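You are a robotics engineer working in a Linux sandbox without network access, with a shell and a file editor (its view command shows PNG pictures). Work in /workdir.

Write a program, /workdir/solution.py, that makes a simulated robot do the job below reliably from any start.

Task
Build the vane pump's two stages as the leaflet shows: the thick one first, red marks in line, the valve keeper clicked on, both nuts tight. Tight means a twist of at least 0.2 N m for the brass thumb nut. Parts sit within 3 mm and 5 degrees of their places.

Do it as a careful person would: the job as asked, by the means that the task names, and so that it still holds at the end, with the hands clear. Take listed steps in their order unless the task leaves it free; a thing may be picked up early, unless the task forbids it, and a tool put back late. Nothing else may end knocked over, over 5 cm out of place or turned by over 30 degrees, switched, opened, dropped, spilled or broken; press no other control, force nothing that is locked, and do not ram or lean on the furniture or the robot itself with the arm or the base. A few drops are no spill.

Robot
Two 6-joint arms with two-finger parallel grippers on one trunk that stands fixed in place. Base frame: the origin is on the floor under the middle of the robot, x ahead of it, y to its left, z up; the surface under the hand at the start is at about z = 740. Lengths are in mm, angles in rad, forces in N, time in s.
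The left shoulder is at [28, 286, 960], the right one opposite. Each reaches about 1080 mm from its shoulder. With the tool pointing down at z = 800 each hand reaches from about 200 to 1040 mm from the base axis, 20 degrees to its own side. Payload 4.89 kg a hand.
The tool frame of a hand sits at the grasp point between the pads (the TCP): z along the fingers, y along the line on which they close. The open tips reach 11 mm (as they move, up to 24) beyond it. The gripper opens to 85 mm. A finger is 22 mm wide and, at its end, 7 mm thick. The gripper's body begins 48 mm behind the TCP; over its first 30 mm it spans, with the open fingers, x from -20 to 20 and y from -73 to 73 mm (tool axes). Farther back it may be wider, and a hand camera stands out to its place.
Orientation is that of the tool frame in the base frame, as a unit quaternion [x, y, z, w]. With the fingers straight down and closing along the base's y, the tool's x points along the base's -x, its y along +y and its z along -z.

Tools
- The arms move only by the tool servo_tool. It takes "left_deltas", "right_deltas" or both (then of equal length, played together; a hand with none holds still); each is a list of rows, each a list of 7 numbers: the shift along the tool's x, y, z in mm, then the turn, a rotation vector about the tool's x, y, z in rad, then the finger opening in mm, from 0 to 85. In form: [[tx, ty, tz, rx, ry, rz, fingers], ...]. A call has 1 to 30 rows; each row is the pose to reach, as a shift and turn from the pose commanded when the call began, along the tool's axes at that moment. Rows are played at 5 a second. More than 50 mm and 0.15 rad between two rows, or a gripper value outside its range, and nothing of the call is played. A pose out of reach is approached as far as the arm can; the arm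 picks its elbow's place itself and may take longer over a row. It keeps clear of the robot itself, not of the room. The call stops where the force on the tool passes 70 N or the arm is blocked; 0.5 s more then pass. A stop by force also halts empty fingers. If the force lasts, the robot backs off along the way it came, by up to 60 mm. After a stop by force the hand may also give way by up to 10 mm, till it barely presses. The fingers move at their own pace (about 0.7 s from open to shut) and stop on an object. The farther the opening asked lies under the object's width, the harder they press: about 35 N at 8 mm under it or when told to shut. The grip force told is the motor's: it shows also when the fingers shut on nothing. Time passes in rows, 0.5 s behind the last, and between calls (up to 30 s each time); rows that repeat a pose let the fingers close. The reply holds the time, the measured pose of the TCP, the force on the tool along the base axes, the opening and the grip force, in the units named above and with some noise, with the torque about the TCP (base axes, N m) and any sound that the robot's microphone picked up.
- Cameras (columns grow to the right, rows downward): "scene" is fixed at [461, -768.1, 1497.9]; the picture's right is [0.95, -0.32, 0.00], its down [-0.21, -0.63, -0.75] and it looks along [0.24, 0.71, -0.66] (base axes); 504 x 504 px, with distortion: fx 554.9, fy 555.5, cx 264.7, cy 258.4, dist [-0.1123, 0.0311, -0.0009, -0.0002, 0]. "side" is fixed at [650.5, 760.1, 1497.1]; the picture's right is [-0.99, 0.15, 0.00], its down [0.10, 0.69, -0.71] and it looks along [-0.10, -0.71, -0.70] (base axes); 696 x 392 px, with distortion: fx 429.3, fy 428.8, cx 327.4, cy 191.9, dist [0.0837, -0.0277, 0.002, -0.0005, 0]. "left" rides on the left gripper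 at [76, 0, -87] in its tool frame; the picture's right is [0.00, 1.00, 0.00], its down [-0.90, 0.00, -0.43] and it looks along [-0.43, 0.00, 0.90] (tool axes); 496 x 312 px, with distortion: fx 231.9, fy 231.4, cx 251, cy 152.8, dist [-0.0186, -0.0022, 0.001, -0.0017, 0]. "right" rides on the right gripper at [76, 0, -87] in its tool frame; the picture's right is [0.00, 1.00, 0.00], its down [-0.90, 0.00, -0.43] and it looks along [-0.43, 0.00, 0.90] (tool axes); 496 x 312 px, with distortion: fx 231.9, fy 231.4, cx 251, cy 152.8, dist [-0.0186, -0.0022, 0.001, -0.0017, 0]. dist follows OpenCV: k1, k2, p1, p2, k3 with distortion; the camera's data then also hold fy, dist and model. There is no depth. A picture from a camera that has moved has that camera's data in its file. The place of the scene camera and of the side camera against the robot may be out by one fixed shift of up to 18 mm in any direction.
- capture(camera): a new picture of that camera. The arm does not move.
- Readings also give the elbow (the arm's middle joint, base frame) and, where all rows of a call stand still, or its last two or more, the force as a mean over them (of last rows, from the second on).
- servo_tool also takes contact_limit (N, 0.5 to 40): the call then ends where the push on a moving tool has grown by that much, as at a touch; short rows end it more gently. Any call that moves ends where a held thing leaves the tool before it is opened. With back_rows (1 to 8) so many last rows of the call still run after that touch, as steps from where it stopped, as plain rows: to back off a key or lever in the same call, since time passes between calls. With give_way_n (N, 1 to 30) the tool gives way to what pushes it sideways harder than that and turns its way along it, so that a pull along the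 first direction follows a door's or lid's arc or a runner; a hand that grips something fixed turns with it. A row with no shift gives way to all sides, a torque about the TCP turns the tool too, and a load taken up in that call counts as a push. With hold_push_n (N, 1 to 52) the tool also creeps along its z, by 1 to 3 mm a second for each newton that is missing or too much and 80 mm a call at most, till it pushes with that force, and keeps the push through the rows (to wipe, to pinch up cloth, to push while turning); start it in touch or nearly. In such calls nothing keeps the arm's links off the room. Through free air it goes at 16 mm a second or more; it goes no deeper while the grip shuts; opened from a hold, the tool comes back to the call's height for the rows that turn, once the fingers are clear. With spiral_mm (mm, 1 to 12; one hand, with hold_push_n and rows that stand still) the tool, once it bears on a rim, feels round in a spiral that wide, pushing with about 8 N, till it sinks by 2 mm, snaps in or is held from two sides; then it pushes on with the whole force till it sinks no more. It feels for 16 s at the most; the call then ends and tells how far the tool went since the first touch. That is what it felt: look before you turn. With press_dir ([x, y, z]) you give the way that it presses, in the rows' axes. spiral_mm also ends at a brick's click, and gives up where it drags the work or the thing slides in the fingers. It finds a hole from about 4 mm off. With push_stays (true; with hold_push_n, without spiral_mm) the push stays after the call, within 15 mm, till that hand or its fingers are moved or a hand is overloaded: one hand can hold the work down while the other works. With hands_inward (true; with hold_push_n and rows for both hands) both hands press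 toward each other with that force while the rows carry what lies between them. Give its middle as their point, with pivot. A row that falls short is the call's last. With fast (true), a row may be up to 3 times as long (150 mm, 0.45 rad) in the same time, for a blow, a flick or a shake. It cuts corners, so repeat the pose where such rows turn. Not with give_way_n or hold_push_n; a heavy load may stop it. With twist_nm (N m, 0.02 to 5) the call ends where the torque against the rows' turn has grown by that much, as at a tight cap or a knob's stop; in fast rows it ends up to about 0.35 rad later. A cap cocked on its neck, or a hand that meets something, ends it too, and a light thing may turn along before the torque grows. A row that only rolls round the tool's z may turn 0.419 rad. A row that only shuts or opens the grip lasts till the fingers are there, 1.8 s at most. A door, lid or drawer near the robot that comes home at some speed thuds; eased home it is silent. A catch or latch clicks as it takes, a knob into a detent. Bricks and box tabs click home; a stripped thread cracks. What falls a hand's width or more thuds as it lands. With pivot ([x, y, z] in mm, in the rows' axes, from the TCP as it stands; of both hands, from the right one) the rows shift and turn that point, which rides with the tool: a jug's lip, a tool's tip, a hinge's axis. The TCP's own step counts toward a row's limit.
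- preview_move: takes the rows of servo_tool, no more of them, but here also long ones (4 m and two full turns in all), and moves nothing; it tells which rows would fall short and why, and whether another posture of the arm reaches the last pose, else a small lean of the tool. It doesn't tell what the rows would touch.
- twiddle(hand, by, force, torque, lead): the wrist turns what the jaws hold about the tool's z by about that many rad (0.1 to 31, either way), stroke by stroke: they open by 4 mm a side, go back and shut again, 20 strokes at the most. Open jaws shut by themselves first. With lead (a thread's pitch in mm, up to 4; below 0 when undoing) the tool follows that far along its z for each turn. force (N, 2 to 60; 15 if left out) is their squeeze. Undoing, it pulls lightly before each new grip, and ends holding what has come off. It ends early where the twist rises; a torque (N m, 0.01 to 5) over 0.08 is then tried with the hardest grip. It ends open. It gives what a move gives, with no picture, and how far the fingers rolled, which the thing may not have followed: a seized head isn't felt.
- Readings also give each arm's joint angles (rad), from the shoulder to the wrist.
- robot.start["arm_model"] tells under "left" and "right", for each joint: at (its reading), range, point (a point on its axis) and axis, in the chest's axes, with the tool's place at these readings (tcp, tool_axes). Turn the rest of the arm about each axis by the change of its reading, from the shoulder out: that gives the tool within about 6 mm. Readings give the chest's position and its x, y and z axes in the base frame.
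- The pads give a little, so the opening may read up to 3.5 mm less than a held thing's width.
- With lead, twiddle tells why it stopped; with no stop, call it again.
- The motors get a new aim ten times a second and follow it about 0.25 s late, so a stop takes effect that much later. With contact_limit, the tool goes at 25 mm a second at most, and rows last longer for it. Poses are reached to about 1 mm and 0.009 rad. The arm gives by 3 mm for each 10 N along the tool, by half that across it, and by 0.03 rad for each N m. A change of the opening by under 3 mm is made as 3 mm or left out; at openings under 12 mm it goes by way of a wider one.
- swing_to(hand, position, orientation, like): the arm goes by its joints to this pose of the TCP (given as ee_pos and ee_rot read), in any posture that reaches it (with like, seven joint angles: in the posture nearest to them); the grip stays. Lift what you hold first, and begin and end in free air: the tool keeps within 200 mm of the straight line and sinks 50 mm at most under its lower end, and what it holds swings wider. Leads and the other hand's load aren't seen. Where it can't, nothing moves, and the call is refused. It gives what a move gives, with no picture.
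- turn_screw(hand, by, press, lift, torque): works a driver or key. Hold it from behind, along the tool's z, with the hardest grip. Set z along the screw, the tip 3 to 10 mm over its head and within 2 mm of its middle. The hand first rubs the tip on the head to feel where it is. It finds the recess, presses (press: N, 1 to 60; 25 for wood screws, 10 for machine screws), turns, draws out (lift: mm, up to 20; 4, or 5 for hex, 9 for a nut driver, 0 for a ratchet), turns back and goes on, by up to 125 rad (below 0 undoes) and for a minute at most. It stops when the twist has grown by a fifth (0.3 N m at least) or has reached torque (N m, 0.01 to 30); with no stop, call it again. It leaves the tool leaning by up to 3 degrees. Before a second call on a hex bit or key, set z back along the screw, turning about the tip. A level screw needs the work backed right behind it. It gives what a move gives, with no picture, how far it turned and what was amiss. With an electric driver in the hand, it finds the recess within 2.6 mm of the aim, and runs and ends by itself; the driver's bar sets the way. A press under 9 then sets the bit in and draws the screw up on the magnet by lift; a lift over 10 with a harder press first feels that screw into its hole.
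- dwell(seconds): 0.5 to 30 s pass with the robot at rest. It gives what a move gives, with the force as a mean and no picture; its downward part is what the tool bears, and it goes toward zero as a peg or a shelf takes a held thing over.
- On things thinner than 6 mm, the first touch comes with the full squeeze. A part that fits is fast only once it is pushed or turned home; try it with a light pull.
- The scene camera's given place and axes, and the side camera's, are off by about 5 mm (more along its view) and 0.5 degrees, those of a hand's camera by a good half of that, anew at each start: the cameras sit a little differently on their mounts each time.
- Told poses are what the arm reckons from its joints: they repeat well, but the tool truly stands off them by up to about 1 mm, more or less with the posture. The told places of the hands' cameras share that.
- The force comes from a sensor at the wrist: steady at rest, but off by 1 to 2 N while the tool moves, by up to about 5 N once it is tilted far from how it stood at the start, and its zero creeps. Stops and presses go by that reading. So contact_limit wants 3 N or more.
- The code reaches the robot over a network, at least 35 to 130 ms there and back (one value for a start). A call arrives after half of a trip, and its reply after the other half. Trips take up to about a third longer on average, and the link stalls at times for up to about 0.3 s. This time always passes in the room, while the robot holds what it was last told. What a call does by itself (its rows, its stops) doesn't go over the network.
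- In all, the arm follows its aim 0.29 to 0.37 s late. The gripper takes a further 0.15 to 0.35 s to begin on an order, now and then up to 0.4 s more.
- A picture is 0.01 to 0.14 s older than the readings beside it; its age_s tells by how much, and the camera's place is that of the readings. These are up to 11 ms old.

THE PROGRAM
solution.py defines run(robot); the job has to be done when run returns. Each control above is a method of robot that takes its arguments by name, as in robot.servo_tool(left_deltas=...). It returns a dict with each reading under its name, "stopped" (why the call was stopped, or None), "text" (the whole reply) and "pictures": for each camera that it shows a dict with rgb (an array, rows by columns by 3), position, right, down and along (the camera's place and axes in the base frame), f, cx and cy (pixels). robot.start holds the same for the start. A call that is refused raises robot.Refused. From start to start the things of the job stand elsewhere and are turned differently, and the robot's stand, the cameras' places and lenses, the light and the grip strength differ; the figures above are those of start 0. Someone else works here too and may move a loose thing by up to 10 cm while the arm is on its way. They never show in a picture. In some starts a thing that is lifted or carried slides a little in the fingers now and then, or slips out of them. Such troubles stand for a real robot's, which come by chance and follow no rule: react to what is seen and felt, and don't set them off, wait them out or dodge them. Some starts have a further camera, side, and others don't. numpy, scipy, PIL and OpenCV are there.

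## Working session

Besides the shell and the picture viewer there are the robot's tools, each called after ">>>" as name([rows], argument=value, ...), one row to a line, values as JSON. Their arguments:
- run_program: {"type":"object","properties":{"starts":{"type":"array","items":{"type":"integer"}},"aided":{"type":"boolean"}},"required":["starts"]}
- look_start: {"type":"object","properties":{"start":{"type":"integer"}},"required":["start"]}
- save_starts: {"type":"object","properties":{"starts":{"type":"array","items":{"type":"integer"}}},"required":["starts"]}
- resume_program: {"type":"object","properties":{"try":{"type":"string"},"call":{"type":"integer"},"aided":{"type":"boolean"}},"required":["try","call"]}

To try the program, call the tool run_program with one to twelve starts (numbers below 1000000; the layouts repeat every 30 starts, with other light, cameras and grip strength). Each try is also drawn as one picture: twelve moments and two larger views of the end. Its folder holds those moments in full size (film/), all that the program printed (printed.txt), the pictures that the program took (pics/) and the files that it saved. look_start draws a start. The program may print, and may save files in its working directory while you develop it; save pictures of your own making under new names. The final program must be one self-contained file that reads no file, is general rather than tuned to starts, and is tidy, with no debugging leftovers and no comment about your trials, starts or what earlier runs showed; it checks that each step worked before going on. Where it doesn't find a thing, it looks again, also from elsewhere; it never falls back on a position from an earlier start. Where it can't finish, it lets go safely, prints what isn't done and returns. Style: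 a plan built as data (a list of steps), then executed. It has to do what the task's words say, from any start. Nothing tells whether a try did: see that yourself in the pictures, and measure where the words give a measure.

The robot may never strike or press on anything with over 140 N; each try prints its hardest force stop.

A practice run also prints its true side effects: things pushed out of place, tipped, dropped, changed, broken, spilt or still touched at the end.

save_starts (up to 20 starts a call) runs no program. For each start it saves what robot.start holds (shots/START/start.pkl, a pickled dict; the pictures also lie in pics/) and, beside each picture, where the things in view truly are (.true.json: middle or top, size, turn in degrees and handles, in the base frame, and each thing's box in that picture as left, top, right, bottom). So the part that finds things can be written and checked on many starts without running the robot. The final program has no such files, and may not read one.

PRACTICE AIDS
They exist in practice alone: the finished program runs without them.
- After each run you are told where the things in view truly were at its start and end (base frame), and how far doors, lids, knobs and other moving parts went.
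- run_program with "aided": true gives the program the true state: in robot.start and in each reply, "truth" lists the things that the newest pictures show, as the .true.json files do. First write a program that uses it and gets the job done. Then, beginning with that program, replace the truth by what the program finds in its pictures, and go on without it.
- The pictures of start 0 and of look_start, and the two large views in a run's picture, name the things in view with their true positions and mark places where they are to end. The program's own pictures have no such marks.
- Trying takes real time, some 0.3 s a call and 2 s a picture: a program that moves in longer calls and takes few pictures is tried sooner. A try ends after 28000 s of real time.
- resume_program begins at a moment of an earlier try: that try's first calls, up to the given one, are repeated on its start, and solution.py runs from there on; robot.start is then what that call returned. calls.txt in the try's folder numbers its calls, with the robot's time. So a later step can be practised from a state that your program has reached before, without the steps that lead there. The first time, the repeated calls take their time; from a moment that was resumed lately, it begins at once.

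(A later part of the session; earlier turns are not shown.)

```bash
cd /workdir; ls; wc -l src/*; cat mk.sh; cat fl.sh; cat sm.sh
```

```text
calib.pkl
dev.py
film.py
fl.sh
hist.py
lib.py
log.txt
m1.py
m2.py
m3.py
m4.py
mk.sh
mkd.sh
mkset.py
mot.py
o1.txt
o2.txt
old
pics
rt.py
runs
scene3.pkl
sets
shots
sm.sh
solution.py
src
st.py
start0
t1.py
t10.py
t11.py
t12.py
t13.py
t14.py
t15.py
t16.py
t17.py
t18.py
t19.py
t2.py
t20.py
t21.py
t22.py
t23.py
t24.py
t25.py
t26.py
t27.py
t28.py
t29.py
t3.py
t30.py
t31.py
t32.py
t33.py
t34.py
t35.py
t36.py
t37.py
t38.py
t39.py
t4.py
t40.py
t5.py
t6.py
t7.py
t8.py
t9.py
v
  313 src/10_geom.py
  194 src/20_view.py
  101 src/30_parts.py
  213 src/35_search.py
  112 src/40_hand.py
   54 src/50_plan.py
  649 src/60_job.py
   74 src/dev_drill.py
   75 src/dev_rec.py
  122 src/x_exp1.py
   24 src/x_run.py
 1931 total
cat src/10_geom.py src/20_view.py src/30_parts.py src/35_search.py src/40_hand.py src/50_plan.py src/60_job.py src/dev_rec.py > solution.py
# fl.sh RUN START "name" [lines] : the log of the drill steps of a part
awk -v n="$3" '/^=====/{p=index($0,n)>0} p' runs/$1_start$2/log.txt | cut -c1-${5:-150} | head -${4:-30}
# summary of a run's logs: only what is out of the ordinary
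for d in runs/$1_start*; do echo "#### $d: $(tail -1 $d/printed.txt | cut -c1-110)"; awk '/^=====/{h=$0; p=0; next} /SLIPPED|DROP|seek|descent stopped|\[.to.,/ { if(!p) print h; p=1 } p && !/^(gauge|grip|lower|spiral|twiddle|press|mark|  !)/' $d/log.txt | cut -c1-${2:-190} | head -${3:-40}; done
```

```bash
cd /workdir; cat src/10_geom.py src/20_view.py
```

```text
import itertools
from contextlib import suppress
from dataclasses import dataclass
from functools import cache, cached_property
from typing import NamedTuple

import cv2
import numpy as np
from numpy.linalg import inv, norm
from scipy import ndimage
from scipy.spatial.transform import Rotation

TABLE = 740.0
X, Y, Z = np.eye(3)


# ---------------------------------------------------------------- poses (4 x 4 matrices)

def shift(x=0.0, y=0.0, z=0.0):
    pose = np.eye(4)
    pose[:3, 3] = x, y, z
    return pose


def turn(vector):
    pose = np.eye(4)
    pose[:3, :3] = Rotation.from_rotvec(vector).as_matrix()
    return pose


def placed(x, y, z, yaw=0.0):
    return shift(x, y, z) @ turn(yaw * Z)


def raised(pose, by):
    return shift(0, 0, by) @ pose


def at_height(pose, z):
    return raised(pose, z - pose[2, 3])


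def facing(x, z):
    """The turned pose with these axes."""
    pose = np.eye(4)
    pose[:3, :3] = np.c_[x, np.cross(z, x), z]
    return pose


def apart(first, second):
    """Distance and angle between two poses."""
    return norm(first[:3, 3] - second[:3, 3]), norm(turn_of(inv(first) @ second))


def carry(pose, points):
    return np.asarray(points, float) @ pose[:3, :3].T + pose[:3, 3]


def nudged(pose, twist, about):
    """The pose, turned about a point and shifted, both along the base axes."""
    return shift(*(about + twist[:3])) @ turn(twist[3:]) @ shift(*-about) @ pose


def plumb(pose):
    """The pose, turned by the shortest way so that its z points straight down."""
    tipping = unit(np.cross(pose[:3, 2], -Z)) * np.arccos(np.clip(-pose[2, 2], -1, 1))
    return nudged(pose, np.r_[0, 0, 0, tipping], pose[:3, 3])


def turn_of(pose):
    return Rotation.from_matrix(pose[:3, :3]).as_rotvec()


def yaw_of(pose):
    return np.arctan2(pose[1, 0], pose[0, 0])


def wrap(angle):
    return (angle + np.pi) % (2 * np.pi) - np.pi


def unit(vector):
    return vector / (norm(vector, axis=-1, keepdims=True) + 1e-9)


DOWN = turn(np.pi * Y)


# ---------------------------------------------------------------- shapes

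class Solid(NamedTuple):
    """A prism along z: a rectangle of half sizes a, b whose corners have the radius r."""
    a: float
    b: float
    r: float
    z0: float
    z1: float
    x: float = 0.0
    y: float = 0.0

    def across(self, points):
        """Signed distance from the outline, seen along z."""
        u = abs(points[..., 0] - self.x) - self.a + self.r
        v = abs(points[..., 1] - self.y) - self.b + self.r
        return np.hypot(u.clip(0), v.clip(0)) + np.maximum(u, v).clip(None, 0) - self.r

    def distance(self, points):
        across, along = self.across(points), np.maximum(self.z0 - points[..., 2], points[..., 2] - self.z1)
        return np.hypot(across.clip(0), along.clip(0)) + np.maximum(across, along).clip(None, 0)

    def farthest(self, direction):
        return (self.x, self.y) + np.sign(direction) * (self.a - self.r, self.b - self.r) + self.r * direction

    def corners(self):
        return np.array(list(itertools.product(
            (self.x - self.a, self.x + self.a), (self.y - self.b, self.y + self.b), (self.z0, self.z1))))

    def hides(self, points, eye):
        way = eye - points + 1e-9
        low, high = self.corners()[[0, -1]]
        first, second = (low + 0.05 - points) / way, (high - 0.05 - points) / way
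        enter = np.minimum(first, second).max(1).clip(0)
        leave = np.maximum(first, second).min(1).clip(None, 1)
        along = np.linspace(enter, leave, 7)[..., None]
        return (enter < leave) & (self.across(points + along * way).min(0) < -0.1)


def disc(r, z0, z1, x=0.0, y=0.0):
    return Solid(r, r, r, z0, z1, x, y)


def block(x0, x1, y0, y1, z0, z1):
    return Solid(abs(x1 - x0) / 2, abs(y1 - y0) / 2, 0.3, z0, z1, (x0 + x1) / 2, (y0 + y1) / 2)


@cache
def outline(solid):
    """Evenly spaced points of a solid's outline, and the outward directions there."""
    angles = (np.arange(200) + 0.5) * np.pi / 100
    path = solid.farthest(np.c_[np.cos(angles), np.sin(angles)])
    path = np.vstack([path, path[:1]])
    length = np.r_[0, norm(np.diff(path, axis=0), axis=1).cumsum()]
    count = 4 * round(np.sqrt(length[-1]) * 1.1)
    at = (np.arange(count) + 0.5) * length[-1] / count
    points = np.c_[np.interp(at, length, path[:, 0]), np.interp(at, length, path[:, 1])]
    outward = np.c_[[solid.across(points + step) - solid.across(points - step) for step in 0.05 * np.eye(2)]].T
    return points, unit(outward)


@cache
def wall(solid):
    """Points on a solid's wall."""
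    rim = outline(solid)[0]
    return np.vstack([np.c_[rim, np.full(len(rim), z)] for z in np.linspace(solid.z0, solid.z1, int((solid.z1 - solid.z0) / 15) + 2)])


@dataclass(frozen=True)
class Shape:
    """Solids, and holes or prints of which only the rims are seen."""
    solids: tuple
    holes: tuple = ()
    notches: tuple = ()

    @cached_property
    def height(self):
        return max(solid.z1 for solid in self.solids)

    @cached_property
    def middle(self):
        return np.array([0, 0, self.solids[0].z1 / 2])

    @cached_property
    def round(self):
        return self.solids[0].r == self.solids[0].a

    @cached_property
    def radius(self):
        return max(np.hypot(abs(s.x) + s.a - s.r, abs(s.y) + s.b - s.r) + s.r for s in self.solids)

    @cached_property
    def skin(self):
        return np.vstack([wall(solid) for solid in self.solids])

    @cached_property
    def rims(self):
        """Each rim's solid, points, outward directions and whether a wall stands under it."""
        rims = []
        for solid in self.solids + self.holes + self.notches:
            points, outward = outline(solid)
            keep = np.ones(len(points), bool)
            if solid in self.notches:
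                keep = self.solids[0].across(points) < -0.7
            elif solid in self.solids:
                for notch in self.notches:
                    keep &= notch.across(points) > 0.7
            rims.append((solid, points[keep], outward[keep], solid in self.solids))
        return rims

    def on_top(self, points):
        """Which of the points, seen along z, lie on the first solid's top face."""
        first = self.solids[0]
        taken = [solid.across(points) < 0 for solid in self.solids + self.holes + self.notches
                 if solid != first and solid.z1 >= first.z1]
        return (first.across(points) < 0) & ~np.any(taken, axis=0)

    @cached_property
    def face(self):
        """Points on that top face, away from its rims."""
        first = self.solids[0]
        grid = np.dstack(np.meshgrid(*(np.linspace(-half, half, 9) * 0.85 for half in (first.a, first.b))))
        grid = (grid + (first.x, first.y))[self.on_top(grid + (first.x, first.y))]
        return np.c_[grid, np.full(len(grid), first.z1)]

    def edges(self, eye):
        """Points and directions of the edges that an eye at this place sees."""
        points, along = [], []
        for solid, rim, outward, walled in self.rims:
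            sight = eye[:2] - rim
            breadth = (sight * outward).sum(1) * (solid.z1 - solid.z0) * walled
            broad = breadth > 1.8 * norm(eye - (solid.x, solid.y, solid.z1))
            for z, facing in ((solid.z1, eye[2] > solid.z1), (solid.z0, eye[2] < solid.z0)):
                keep = broad | facing
                points.append(np.c_[rim, np.full(len(rim), z)][keep])
                along.append(np.c_[-outward[:, 1], outward[:, 0], np.zeros(len(rim))][keep])
            if broad.any():
                count = max(2, round(np.sqrt(solid.z1 - solid.z0) * 1.5))
                heights = solid.z0 + (np.arange(count) + 0.5) / count * (solid.z1 - solid.z0)
                for side in (1, -1):
                    flank = np.array([solid.x, solid.y])
                    for _ in range(3):
                        flank = solid.farthest(unit(flank - eye[:2])[::-1] * (side, -side))
                    points.append(np.c_[np.tile(flank, (count, 1)), heights])
                    along.append(np.tile(Z, (count, 1)))
        points, along = np.vstack(points), np.vstack(along)
        seen = ~self.hides(points, eye)
        return points[seen], along[seen]

    def stripes(self, eye):
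        """Points on the round walls that face an eye, and the way that the shading runs there."""
        points = np.vstack([np.c_[rim, np.full(len(rim), z)][(unit(eye[:2] - rim) * outward).sum(1) > 0.5]
                            for solid, rim, outward, walled in self.rims if walled
                            for z in np.linspace(solid.z0, solid.z1, int((solid.z1 - solid.z0) / 5) + 2)[1:-1]])
        return points, np.tile(Z, (len(points), 1))

    def hides(self, points, eye):
        return np.any([solid.hides(points, eye) for solid in self.solids], axis=0)


class Body(NamedTuple):
    shape: Shape
    pose: np.ndarray

    @property
    def middle(self):
        return carry(self.pose, self.shape.middle)

    @property
    def skin(self):
        return carry(self.pose, self.shape.skin)

    @property
    def face(self):
        """Points of the first solid that show its colour from above: on its top, or half way along if it lies on its side."""
        first = self.shape.solids[0]
        return carry(self.pose, self.shape.face - (first.z1 - first.z0) * (1 - np.round(self.pose[2, 2])) / 2 * Z)

    @property
    def deck(self):
        """The height of the first solid's top, on which other things may come to lie."""
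        return self.pose[2, 3] + self.shape.solids[0].z1

    def beside(self, point):
        """How far a point lies outside that solid's outline."""
        return self.shape.solids[0].across(carry(inv(self.pose), point))

    def hides(self, points, eye):
        back = inv(self.pose)
        return self.shape.hides(carry(back, points), carry(back, eye))

    def distance(self, points, far=40.0):
        """Signed distance of the nearest of the points, up to far."""
        points, skin = carry(inv(self.pose), points), self.shape.skin
        points = points[((points > skin.min(0) - far) & (points < skin.max(0) + far)).all(1)]
        return min(solid.distance(points).min(initial=far) for solid in self.shape.solids) if len(points) else far

    def gap(self, others, far=40.0):
        """The least room between this body and the others, up to far."""
        skin, least = self.skin, far
        for other in others:
            if norm(skin - other.pose[:3, 3], axis=1).min() < np.hypot(other.shape.radius, other.shape.height) + far:
                least = min(least, other.distance(skin, far), self.distance(other.skin, far))
        return least


def tip_reach(opening):
    """How far the finger tips reach beyond the TCP; they swing on an arc."""
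    return np.sqrt(57.15 ** 2 - (opening / 2 - 5.1) ** 2) - 32.2


@cache
def jaws(opening):
    """Pads, fingers, links and palm in the tool frame."""
    tip, half = tip_reach(opening), opening / 2
    fingers = (block(-wide, wide, side * half, side * (half + thick), back, front) for side in (1, -1)
               for wide, thick, back, front in ((11, 7, tip - 12, tip), (11, 14, tip - 42, tip - 12), (14, 32, -48, tip - 42)))
    return Shape((*fingers, block(-15.5, 15.5, -73, 73, -62, -48)))


@cache
def gripper(opening):
    """The jaws with the hand's body, its camera and the wrist."""
    return Shape((*jaws(opening).solids, block(-20, 20, -73, 73, -78, -62), Solid(38, 60, 36, -170, -78),
                  block(45, 100, -24, 24, -125, -70), disc(60, -300, -170)))


# ---------------------------------------------------------------- pictures

class View:
    """A hand camera's picture with the hand's state when it was taken."""

    def __init__(self, hand, picture):
        self.hand, self.rgb = hand, picture["rgb"]
        self.told = shift(*picture["position"])
        self.told[:3, :3] = Rotation.from_matrix(np.c_[picture["right"], picture["down"], picture["along"]]).as_matrix()
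        self.opening = round(hand.opening)
        self.focal = np.array([picture["f"], picture.get("fy", picture["f"])])
        self.centre = np.array([picture["cx"], picture["cy"]])
        self.dist = np.array(picture.get("dist", [0.0] * 5), float)

    @property
    def pose(self):
        return self.hand.frame @ self.told @ self.hand.mount

    @property
    def tool(self):
        return self.hand.frame @ self.told @ inv(CAMERA)

    @property
    def eye(self):
        return self.pose[:3, 3]

    def project(self, points):
        local = carry(inv(self.pose), points)
        depth = local[..., 2].clip(1)
        x, y = (local[..., 0] / depth).clip(-2, 2), (local[..., 1] / depth).clip(-2, 2)
        k1, k2, p1, p2, k3 = self.dist
        r = x * x + y * y
        scale = 1 + r * (k1 + r * (k2 + r * k3))
        bent = np.stack([x * scale + 2 * p1 * x * y + p2 * (r + 2 * x * x),
                         y * scale + 2 * p2 * x * y + p1 * (r + 2 * y * y)], -1)
        return bent * self.focal + self.centre

    def inside(self, pixels):
        return ((pixels > 3) & (pixels < np.array(self.rgb.shape[1::-1]) - 4)).all(-1)

    def sees(self, points, others=()):
        seen = self.inside(self.project(points)) & ~Body(jaws(self.opening), self.tool).hides(points, self.eye)
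        for body in others:
            seen &= ~body.hides(points + Z, self.eye)
        return seen

    @cached_property
    def smooth(self):
        return cv2.GaussianBlur(self.rgb.astype(np.float32), (0, 0), 0.6)

    @cached_property
    def faint(self):
        """For each pixel, the slope of brightness that grain and soft shadows reach."""
        grey = self.smooth.mean(2)
        grain = np.median(abs(cv2.Sobel(grey, -1, 1, 0, scale=1 / 8)))
        return 2.0 * grain + 0.02 * cv2.GaussianBlur(grey, (0, 0), 2)

    @cached_property
    def grain_of_edges(self):
        """For each pixel, a vector of length 0 to 1 at twice the angle of the edge there."""
        gx, gy = (cv2.Sobel(self.smooth, -1, *order, scale=1 / 8) for order in ((1, 0), (0, 1)))
        xx, yy, xy = (gx * gx).mean(2), (gy * gy).mean(2), (gx * gy).mean(2)
        power = xx + yy
        strongest = cv2.dilate(power, np.ones((5, 5), np.uint8))
        return np.dstack([yy - xx, -2 * xy]) / (0.7 * power + 0.3 * strongest + self.faint ** 2)[..., None]

    @cached_property
    def open_sight(self):
        """For each pixel, 1 where the fingers leave the sight free."""
        free = np.pad(np.ones(np.array(self.rgb.shape[:2]) - 4, np.float32), 2)
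        for solid in jaws(self.opening).solids:
            corners = self.project(carry(self.tool, solid.corners())).astype(np.int32)
            cv2.fillConvexPoly(free, cv2.convexHull(corners), 0)
        return cv2.erode(free, np.ones((9, 9), np.uint8), borderValue=1)

    @cached_property
    def tint(self):
        """For each pixel, its hue as a vector, and its brightness; both against the grey table."""
        def against(grey):
            red, green, blue = np.moveaxis(self.smooth / grey, 2, 0)
            bright = (red + green + blue) / 3
            return np.dstack([np.dstack([red - (green + blue) / 2, 0.87 * (green - blue)]) / (bright + 0.15)[..., None], bright])

        grey = np.float32([128, 128, 128])
        for limit in (0.25, 0.12, 0.08):
            grey = np.median(self.smooth[(norm(against(grey)[..., :2], axis=2) < limit) & (self.open_sight > 0)], axis=0)
        return against(grey)

    def forget(self, earlier):
        """Blinds the view to the edges that an earlier one from the same place shows too."""
        table = [(self.eye[0] + ahead, self.eye[1] + aside, TABLE + 10) for ahead in (0, 100, 200) for aside in (-150, 0, 150)]
        mapping = cv2.findHomography(earlier.project(table), self.project(table))[0]
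        before = cv2.warpPerspective(earlier.smooth, mapping, self.rgb.shape[1::-1], borderMode=cv2.BORDER_REPLICATE)
        now, before = (np.log(image + 12) for image in (self.smooth, before))
        before += cv2.GaussianBlur(now - before, (0, 0), 12)
        around = np.ones((3, 3), np.uint8)
        change = np.maximum(now - cv2.dilate(before, around), cv2.erode(before, around) - now).clip(0).max(2)
        change = cv2.dilate(cv2.GaussianBlur(change, (0, 0), 1.2), np.ones((7, 7), np.uint8))
        self.grain_of_edges = self.grain_of_edges * (change / (np.median(change) + 0.01) - 1.5).clip(0, 1)[..., None]

    def overlook(self, bodies):
        """Blinds the view to the edges of known bodies."""
        keep = np.ones(self.rgb.shape[:2], np.uint8)
        for body in bodies:
            points, along = self.edges(body, [other for other in bodies if other is not body])
            strokes = self.project(points[:, None] + along[:, None] * [[-3], [3]])
            cv2.polylines(keep, list(np.int32(strokes * 8)), False, 0, 3, shift=3)
        self.grain_of_edges = self.grain_of_edges * keep[..., None]

    def edges(self, body, others=(), lines=Shape.edges):
        """The body's visible edge points in the base frame, and their directions."""
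        points, along = lines(body.shape, carry(inv(body.pose), self.eye))
        points, along = carry(body.pose, points), along @ body.pose[:3, :3].T
        seen = self.sees(points, others)
        return points[seen], along[seen]

    def agreement(self, points, along):
        """How well the picture's edges run along the given ones, point by point."""
        pixels = self.project(points)
        way = unit(self.project(points + 0.2 * along) - pixels)
        found = sample(self.grain_of_edges, pixels)
        return found[..., 0] * (way[..., 0] ** 2 - way[..., 1] ** 2) + found[..., 1] * 2 * way[..., 0] * way[..., 1]

    def nearest_edges(self, pixels, normals, reach):
        """Distance along each normal to the best edge within reach, and how distinct that is."""
        steps = np.arange(-reach - 1, reach + 1.01, 0.25)
        strip = sample(self.smooth, pixels[:, None] + steps[:, None] * normals[:, None], cv2.INTER_CUBIC)
        slope, steps = norm(strip[:, 4:] - strip[:, :-4], axis=2) / np.sqrt(3), steps[2:-2]
        before, at, after = slope[:, :-2], slope[:, 1:-1], slope[:, 2:]
        merit = at * ((at >= before) & (at >= after)) * np.exp(-(steps[1:-1] / reach) ** 2)
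        best = np.arange(len(pixels)), merit.argmax(1)
        between = 0.5 * (before - after)[best] / np.minimum((before - 2 * at + after)[best], -1e-6)
        strength = at[best] ** 2 * (merit[best] > 0)
        return (steps[1:-1][best[1]] + 0.25 * between.clip(-1, 1),
                strength / (strength + 4 * sample(self.faint, pixels) ** 2 + 1e-6))


def sample(image, pixels, method=cv2.INTER_LINEAR):
    flat = pixels.reshape(-1, 2).astype(np.float32)
    padded = np.pad(flat, ((0, 1024 - len(flat) % 1024), (0, 0))).reshape(-1, 1024, 2)
    values = cv2.remap(image, padded, None, method).reshape(-1, *image.shape[2:])
    return values[:len(flat)].reshape(pixels.shape[:-1] + image.shape[2:])


def match(views, body, others=()):
    """The share of the body's edges that the views bear out. On a round body that lies, the shading counts too."""
    found, shares = [], []
    for lines in (Shape.edges, Shape.stripes)[:1 + (body.shape.round and abs(body.pose[2, 2]) < 0.5)]:
        found += [point for view in views for point in view.agreement(*view.edges(body, others, lines))]
        shares.append(sum(found) / max(len(found), 12))
    return max(shares)


def freedom(shifts=(), turns=()):
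    """The ways in which a pose may be out: shifts and turns, each as long as is likely."""
    return np.array([[*way, 0, 0, 0] for way in shifts] + [[0, 0, 0, *way] for way in turns], float).T


ON_TABLE = freedom((5 * X, 5 * Y, 0.3 * Z), (0.2 * Z,))
ANY_WAY = freedom((5 * X, 5 * Y, 5 * Z), (0.3 * X, 0.3 * Y, 0.3 * Z))
MOUNT_ERROR = np.array([3, 3, 3, 0.005, 0.005, 0.005])


def refine(views, body, free=ON_TABLE, others=(), reaches=(4, 3, 2, 1.5, 1.5), calibrate=False):
    """Draws the body's edges onto those of the views. With calibrate, the camera's mount gives too."""
    count = free.shape[1]
    state = np.zeros(count + 6 * calibrate)
    hand, start, mount = views[0].hand, body, views[0].hand.mount
    for reach in reaches:
        slopes, misses, weights = [], [], []
        for view in views:
            points, along = view.edges(body, others)
            pixels = view.project(points)
            normals = unit(view.project(points + 0.2 * along) - pixels)[:, ::-1] * (1, -1)
            miss, weight = view.nearest_edges(pixels, normals, reach)
            pull = np.stack([((view.project(points + 0.1 * axis) - pixels) * normals).sum(1) for axis in (X, Y, Z)], 1) * 10
            slope = np.c_[pull, np.cross(points - body.middle, pull)] @ free
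            if calibrate:
                axes = view.pose[:3, :3]
                slope = np.c_[slope, -np.c_[pull @ axes, np.cross(points - view.eye, pull) @ axes] * MOUNT_ERROR]
            slopes.append(slope), misses.append(miss), weights.append(weight)
        slope, miss, weight = np.vstack(slopes), np.concatenate(misses), np.concatenate(weights)
        step = np.zeros_like(state)
        for scale in reach * np.array([1, 0.5, 0.3, 0.25]):
            trust = weight / (1 + ((miss - slope @ step) / scale) ** 2) / reach ** 2 * 4
            step = np.linalg.solve(slope.T * trust @ slope + np.eye(len(state)), slope.T @ (trust * miss) - state)
        state += step
        body = Body(body.shape, nudged(start.pose, free @ state[:count], start.middle))
        if calibrate:
            hand.mount = mount @ nudged(np.eye(4), state[count:] * MOUNT_ERROR, np.zeros(3))
    return body
```

```bash
cd /workdir; cat src/30_parts.py src/35_search.py
```

```text
# ---------------------------------------------------------------- the pump and its parts
# The pump's frame lies on the table under the housing: x toward the inlet port, the red marks at -y.

STUD, STUD_TOP, SHAFT_Y, SHAFT_TOP, PIN_Y, PORT_X, BED_TOP = 36.0, 138.0, 3.5, 91.0, -17.0, 82.0, 10.0


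class Colour(NamedTuple):
    """A hue and its spread in degrees with its least strength; or, with no hue, a grey."""
    hue: float = None
    spread: float = 0.0
    strength: float = 0.0
    darkest: float = 0.0
    brightest: float = 9.0


GREY, BLACK, WHITE = Colour(), Colour(brightest=0.7), Colour(darkest=1.4)
RED, BROWN, BRASS = Colour(3, 7, 0.5), Colour(18, 7, 0.35), Colour(47, 12, 0.35)
GREEN, TEAL, BLUE = Colour(138, 14, 0.25), Colour(190, 18, 0.13), Colour(215, 14, 0.4)


class Kind(NamedTuple):
    """A sort of thing: its looks, the turn after which it looks the same, the heights it may stand at
    and the turns about x and y by which it may have fallen over."""
    name: str
    shape: Shape
    colour: Colour
    period: float = 0.0
    floors: tuple = (0,)
    falls: tuple = ()
    marked: bool = False

    @property
    def alike(self):
        """The turns about its axis after which it looks the same from above."""
        return [turn(yaw * Z) for yaw in np.arange(0, 6.2, self.period or np.pi / 6)]

    @property
    def turns(self):
        """Those of them that make no difference to the pump."""
        return self.alike[:1] if self.marked else self.alike

    @property
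    def reversible(self):
        """Whether it is the same either way up."""
        return all(abs(about_x) < 2.5 for about_x, _ in self.falls)


ON_SIDE, ON_EDGE, UPSIDE_DOWN = (np.pi / 2, 0), (0, np.pi / 2), (np.pi, 0)


def toppled(*angles):
    """The falls of a round part whose ends differ."""
    return *((sign * angle, 0) for angle in angles for sign in (1, -1)), UPSIDE_DOWN


def plate(height, hole, *more):
    return Shape((Solid(46, 29, 16, 0, height), *more),
                 (disc(3.7, 0, height, STUD), disc(3.7, 0, height, -STUD), hole))


def rotor(height):
    return Shape((disc(17.9, 0, height),), (Solid(4, 5.5, 3.2, 0, height),),
                 (block(7.8, 20, -3, 3, 0, height), block(-20, -7.8, -3, 3, 0, height)))


def ring(radius, bore, height, *more):
    return Shape((disc(radius, max([0] + [solid.z1 for solid in more]), height), *more), (disc(bore, 0, height),))


PUMP = Kind("pump base", Shape(
    (Solid(120, 55, 1, BED_TOP - 0.1, BED_TOP, 15), Solid(50, 29, 16, BED_TOP, 28), disc(14, BED_TOP, 30, PORT_X),
     block(50, 70, -8, 8, BED_TOP, 24.5),
     disc(2.9, 28, STUD_TOP, STUD), disc(2.9, 28, STUD_TOP, -STUD), Solid(3.5, 5, 2.5, 28, SHAFT_TOP, 0, SHAFT_Y)),
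    (disc(9, BED_TOP, 30, PORT_X), block(-55, 55, -50.2, -35.8, BED_TOP, BED_TOP + 0.3))), TEAL, 2 * np.pi)
MARGIN = Kind("leaflet's lower margin", Shape((block(-210, 210, -5, 5, 0, 3),)), WHITE, np.pi)
LEAFLET = Shape((block(-225, 225, -4, 8, 0, 300),))
NEXT_WORKPLACE = Shape((block(488, 700, -250, 300, 0, 45), block(506, 700, -250, 300, 45, 72)))
VANE_BLOCK = Kind("vane block", Shape((block(-85, 85, -25, 25, 0, 14),),
                                      tuple(block(x - 7, x + 7, -3.5, 3.5, 8, 14) for x in (-60, -20, 20, 60))), GREY, np.pi)
BAFFLE_REST = Shape((block(-40, 40, -25, 25, 0, 3), *(block(x - 3.5, x + 3.5, -25, 25, 3, 14) for x in (-24, 24))))

THICK_STATOR = Kind("thick stator", plate(26, disc(22, 0, 26)), GREY, np.pi, falls=(ON_SIDE,), marked=True)
THIN_STATOR = Kind("thin stator", plate(18, disc(22, 0, 18)), GREY, np.pi, falls=(ON_SIDE,), marked=True)
MIDDLE_PLATE = Kind("middle plate", plate(10, disc(6.25, 0, 10, 0, SHAFT_Y)), BLACK, 2 * np.pi)
END_PLATE = Kind("end plate", plate(12, disc(6.25, 0, 12, 0, SHAFT_Y), disc(2.5, 12, 30, 0, PIN_Y)), GREY, 2 * np.pi,
                 falls=((-2.75, 0),))
BAFFLE = Kind("oil baffle", Shape((Solid(49, 22, 8, 0, 4),), (disc(3.7, 0, 4, STUD), disc(3.7, 0, 4, -STUD))),
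              BLUE, np.pi, (14, 0))
THICK_ROTOR = Kind("thick rotor", rotor(25.6), GREY, np.pi, falls=(ON_SIDE, ON_EDGE))
THIN_ROTOR = Kind("thin rotor", rotor(17.6), GREY, np.pi, falls=(ON_SIDE, ON_EDGE))
LONG_VANE = Kind("long vane", Shape((block(-6, 6, -2.5, 2.5, 0, 25),)), BROWN, np.pi, (8, 0), (ON_SIDE, ON_EDGE))
SHORT_VANE = Kind("short vane", Shape((block(-6, 6, -2.5, 2.5, 0, 17),)), BROWN, np.pi, falls=(ON_SIDE, ON_EDGE))
VALVE = Kind("exhaust valve", ring(6, 3, 11, disc(9.5, 0, 2.5)), GREEN, falls=toppled(1.94))
KEEPER = Kind("valve keeper", Shape((disc(6.9, 0, 10.6), disc(5.6, 10.6, 12)), (disc(3, 0, 0.1),)), RED, falls=toppled(np.pi / 2))
SLEEVE = Kind("spacer sleeve", ring(7, 3.8, 26), GREY, falls=(ON_SIDE,))
NUT = Kind("thumb nut", ring(12.8, 3.1, 16, disc(6.5, 0, 5)), BRASS, falls=toppled(0.66, np.pi / 2))
STRAINER = Kind("inlet strainer", ring(11, 6.7, 30, disc(8, 0, 20)), BRASS, falls=toppled(1.43))
KINDS = (THICK_STATOR, THIN_STATOR, MIDDLE_PLATE, END_PLATE, BAFFLE, THICK_ROTOR, THIN_ROTOR,
         LONG_VANE, SHORT_VANE, VALVE, KEEPER, SLEEVE, NUT, STRAINER)


# ---------------------------------------------------------------- searching the table

def likeness(tint, colour):
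    """From 0 to 1, how well tints suit a colour: a hue in degrees with its least strength, or a grey."""
    strength = norm(tint[..., :2], axis=-1)
    if colour.hue is None:
        plain = (2 - strength / 0.14).clip(0, 1)
        return plain * (1 - np.maximum(colour.darkest - tint[..., 2], tint[..., 2] - colour.brightest) / 0.3).clip(0, 1)
    off = abs(wrap(np.arctan2(tint[..., 1], tint[..., 0]) - np.radians(colour.hue)))
    return (strength / colour.strength * 1.5 - 0.5).clip(0, 1) * (2 - off / np.radians(colour.spread)).clip(0, 1)


def from_above(views, grid, colour):
    """The views laid onto a level grid of points: two layers for the edges' run and one for the colour."""
    total, weight = np.zeros((*grid.shape[:2], 3), np.float32), np.full(grid.shape[:2], 1e-9, np.float32)
    for view in views:
        coarse = grid[::8, ::8]
        shown = np.argwhere(view.inside(view.project(coarse)) & (norm(coarse - view.eye, axis=2) < 1.8 * (view.eye[2] - TABLE)))
        if len(shown) == 0:
            continue
        patch = tuple(slice(max(0, 8 * low - 8), 8 * high + 8) for low, high in zip(shown.min(0), shown.max(0)))
        pixels = view.project(grid[patch]).astype(np.float32)
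        by_x, by_y = np.gradient(pixels.view(np.complex64)[..., 0])
        straight, mirrored = (by_x - 1j * by_y).conj(), -(by_x + 1j * by_y)
        trust = sample(view.open_sight, pixels) * abs((by_x.conj() * by_y).imag)
        run = np.ascontiguousarray(sample(view.grain_of_edges, pixels)).view(np.complex64)[..., 0]
        laid = straight ** 2 * run + 2 * straight * mirrored * abs(run) + mirrored ** 2 * run.conj()
        laid *= abs(run) / (abs(laid) + 1e-9)
        total[patch] += np.dstack([laid.real, laid.imag, sample(likeness(view.tint, colour), pixels)]) * trust[..., None]
        weight[patch] += trust
    return cv2.GaussianBlur(total / weight[..., None], (0, 0), 0.7)


@cache
def stencil(kind, yaw, step):
    """What from_above shows of a part's top face."""
    shape, half = kind.shape, int(kind.shape.radius / step) + 5
    layers = np.zeros((2 * half + 1, 2 * half + 1, 3), np.float32)
    rims = [rim for rim in shape.rims if abs(rim[0].z1 - shape.solids[0].z1) < 1]
    axes = turn(yaw * Z)[:2, :2]
    points, outward = (np.vstack([rim[k] for rim in rims]) @ axes.T for k in (1, 2))
    angle = 2 * np.arctan2(outward[:, 1], outward[:, 0])
    cells = np.round(points / step).astype(int) + half
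    np.add.at(layers, tuple(cells.T), np.c_[-np.cos(angle), -np.sin(angle), 0 * angle] / len(angle))
    grid = np.dstack(np.mgrid[-half:half + 1, -half:half + 1]) * step @ axes
    face, around = shape.on_top(grid), abs(shape.solids[0].across(grid) - 3.5 * step) < step
    layers[..., 2] = 0.4 * (face / face.sum() - around / around.sum() * 0.5 * (kind.colour.hue is not None))
    return layers


def search(views, kind, floor, middle, span, count=40):
    """The likeliest places of a part on a level floor, within span of the middle."""
    radius = kind.shape.radius
    step = float(np.clip(radius / 25, 1.2, 4))
    margin = stencil(kind, 0.0, step).shape[0] // 2
    axes = [centre + step * np.arange(-int(wide / step) - margin, int(wide / step) + margin + 1)
            for centre, wide in zip(middle, np.broadcast_to(span, 2))]
    grid = np.stack(np.meshgrid(*axes, floor + kind.shape.solids[0].z1, indexing="ij"), -1)[:, :, 0]
    layers = from_above(views, grid, kind.colour)
    yaws = np.linspace(0, kind.period, int(kind.period * radius / step / 1.7) + 1, endpoint=False)
    best = best_yaw = -1
    for yaw in yaws:
        score = cv2.matchTemplate(layers, stencil(kind, yaw, step), cv2.TM_CCORR)
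        best, best_yaw = np.maximum(best, score), np.where(score > best, yaw, best_yaw)
    peaks = np.argwhere(best == ndimage.maximum_filter(best, int(min(radius, 20) / step) * 2 + 1))
    peaks = peaks[np.argsort(-best[tuple(peaks.T)])[:count]]
    return [Body(kind.shape, placed(*grid[row + margin, column + margin, :2], floor, best_yaw[row, column]))
            for row, column in peaks]


@dataclass(eq=False)
class Part:
    """A loose part as it was seen, and how sure that is."""
    kind: Kind
    body: Body
    merit: float


def redness(view, body):
    """How much redder than the rest of that wall a stator is where its mark belongs."""
    wall = body.shape.solids[0]
    points = carry(body.pose, [[(x, -wall.b, share * wall.z1) for share in (0.3, 0.5, 0.7)] for x in range(-12, 13)])
    red = sample(view.tint, view.project(points))[..., 0].mean(1)
    return red[8:-8].max() - np.median(red)


def judge(views, kind, body, others, free=ON_TABLE, reaches=(3, 2, 1.5, 1.5), most=4):
    """Fits a guess to the nearest views that show it."""
    shown = [(view, view.sees(body.face, others)) for view in views]
    shown = sorted((pair for pair in shown if pair[1].mean() > 0.6), key=lambda pair: norm(pair[0].eye - body.middle))[:most]
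    if not shown:
        return Part(kind, body, 0.0)
    views = [view for view, _ in shown]
    body = refine(views, body, free, others, reaches)
    colour = np.mean([likeness(sample(view.tint, view.project(body.face[seen])), kind.colour).mean() for view, seen in shown])
    return Part(kind, body, match(views, body, others) * min(1, colour / 0.7))


@cache
def rests(kind):
    """Each pose in which a part may lie on a floor at the origin, with the outline to search for."""
    found = [(np.eye(4), kind)]
    for fall in kind.falls:
        skin = carry(turn((*fall, 0)), kind.shape.skin)
        rest = shift(*-(skin.min(0) + np.ptp(skin, axis=0) * (0.5, 0.5, 0))) @ turn((*fall, 0))
        level = np.ptp(skin[:, 2]) * (0.65 if kind.shape.round and fall != UPSIDE_DOWN else 1)
        outlines = []
        for solid in kind.shape.solids:
            skin = carry(rest, wall(solid))[:, :2]
            half = np.ptp(skin, axis=0) / 2
            corner = np.clip(solid.r * abs(rest[2, 2]), 0.5, half.min())
            outlines.append(Solid(*half, corner, 0, level - 0.1 * len(outlines), *(skin.min(0) + half)))
        narrow = np.where(abs(rest[:2, 2]) > 0.5, 1, 0.4)
        stripes = [outlines[0]._replace(a=outlines[0].a * narrow[0], b=outlines[0].b * narrow[1], r=0.5)]
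        looks = Shape(tuple(outlines), tuple(stripes * bool(kind.shape.round and abs(rest[2, 2]) < 0.5)))
        found.append((rest, Kind(kind.name, looks, kind.colour, np.pi)))
    return found


def guesses(views, kind, decks, middle, span, fallen=True):
    """Runs of likely poses, the best first: one for each way that the part may lie and each floor."""
    overhang = 0.6 * kind.shape.radius * fallen
    for rest, looks in rests(kind)[:None if fallen else 1]:
        for floor, deck in [(TABLE + floor, None) for floor in looks.floors] + [(deck.deck, deck) for deck in decks]:
            low, high = np.subtract(middle[:2], span), np.add(middle[:2], span)
            if deck:
                low = np.maximum(low, deck.skin[:, :2].min(0) - overhang)
                high = np.minimum(high, deck.skin[:, :2].max(0) + overhang)
            if (low < high).all():
                yield [Body(kind.shape, body.pose @ rest) for body in search(views, looks, floor, (low + high) / 2, (high - low) / 2)
                       if not deck or deck.beside(body.middle) < overhang]


def core(body):
    return 0.55 * body.middle + 0.45 * body.skin


def buried(body, others):
    """Whether a body's core would lie inside or under one of the others."""
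    points = core(body)
    return any(other.distance(points) < 40 and other.hides(points, body.middle + 1000 * Z).mean() > 0.25 for other in others)


def overlap(first, second):
    """Whether a body would lie inside or under another one, or round it."""
    return buried(first, [second]) or (buried(second, [first]) and first.distance(core(second)) < 0)


def take_stock(views, kinds, decks, others, middle, span, fallen=False, taken=(), least=0.25):
    """The loose parts within span of the middle, where no room is taken. The big ones claim theirs first."""
    stock = []

    def free(body):
        return not (any(overlap(body, other) for other in (*taken, *(part.body for part in stock))) or buried(body, others))

    for smallest, biggest in ((40, 100), (15, 40), (0, 15)):
        seen = [judge(views, kind, body, others) for kind in kinds if smallest < kind.shape.radius <= biggest
                for bodies in guesses(views, kind, decks, middle, span, fallen)
                for body in itertools.islice(filter(free, bodies), 6)]
        for part in sorted(seen, key=lambda part: -part.merit):
            if part.merit > least and free(part.body):
                stock.append(part)
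    return stock


def cover(view, kind, body):
    """How well a body's silhouette and the patch of its colour there cover each other, from 0 to 1."""
    middle, mask = view.project(body.middle), np.zeros((96, 96), np.uint8)
    zoom = 33 / max(abs(view.project(body.skin) - middle).max(), 1)
    for solid in body.shape.solids:
        pixels = (view.project(carry(body.pose, wall(solid))) - middle) * zoom + 48
        cv2.fillConvexPoly(mask, cv2.convexHull(pixels.round().astype(np.int32)), 1)
    pixels = (np.dstack(np.mgrid[:96, :96][::-1]) - 48) / zoom + middle
    patch, sight = likeness(sample(view.tint, pixels), kind.colour), sample(view.open_sight, pixels)
    return (np.minimum(patch, mask) * sight).sum() / ((np.maximum(patch, mask) * sight).sum() + 1)


def identify(views, part, handicaps, decks, others):
    """The best reading of what lies at a part's place, and its lead over any quite different one.

    Each kind that it may be has its handicap, and level poses go before leaning ones.
    """
    scores = {}

    def consider(kind, body, twist=np.zeros(6), free=ON_TABLE):
        body = Body(body.shape, nudged(body.pose, twist, body.middle))
        seen = judge(views, kind, body, others, free, (5, 4, 3, 2, 1.5, 1.5), len(views))
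        covered = np.mean([cover(view, kind, seen.body) for view in views]) if views and kind.colour.hue else 0
        scores[seen] = seen.merit + 1.5 * covered - handicaps[kind] - 0.06 * (free is ANY_WAY) - buried(seen.body, others)

    def leading(count):
        return sorted(scores, key=scores.get, reverse=True)[:count]

    def differs(seen):
        along = seen.body.pose[:3, 2] @ best.body.pose[:3, 2]
        return seen.kind != best.kind or (abs(along) if best.kind.reversible else along) < 0.8

    consider(part.kind, part.body)
    for kind in handicaps:
        for bodies in guesses(views, kind, decks, part.body.middle, 20):
            for body in itertools.islice((body for body in bodies[:3] if not buried(body, others)), 2):
                for yaw in np.arange(6 if abs(body.pose[2, 2]) < 0.9 else 1) * np.pi / 6:
                    consider(kind, body, np.r_[0, 0, 0, yaw * Z])
    for seen, twist in itertools.product(leading(4), freedom((5 * X, -5 * X, 5 * Y, -5 * Y)).T):
        consider(seen.kind, seen.body, twist)
    for seen in leading(5):
        consider(seen.kind, seen.body, free=ANY_WAY)
    for seen, rise in itertools.product(leading(2), (-6, 0, 6)):
        consider(seen.kind, Body(seen.kind.shape, raised(seen.body.pose, rise)), free=ANY_WAY)
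    best, = leading(1)
    return best, scores[best] - max((scores[seen] for seen in scores if differs(seen)), default=0)
```

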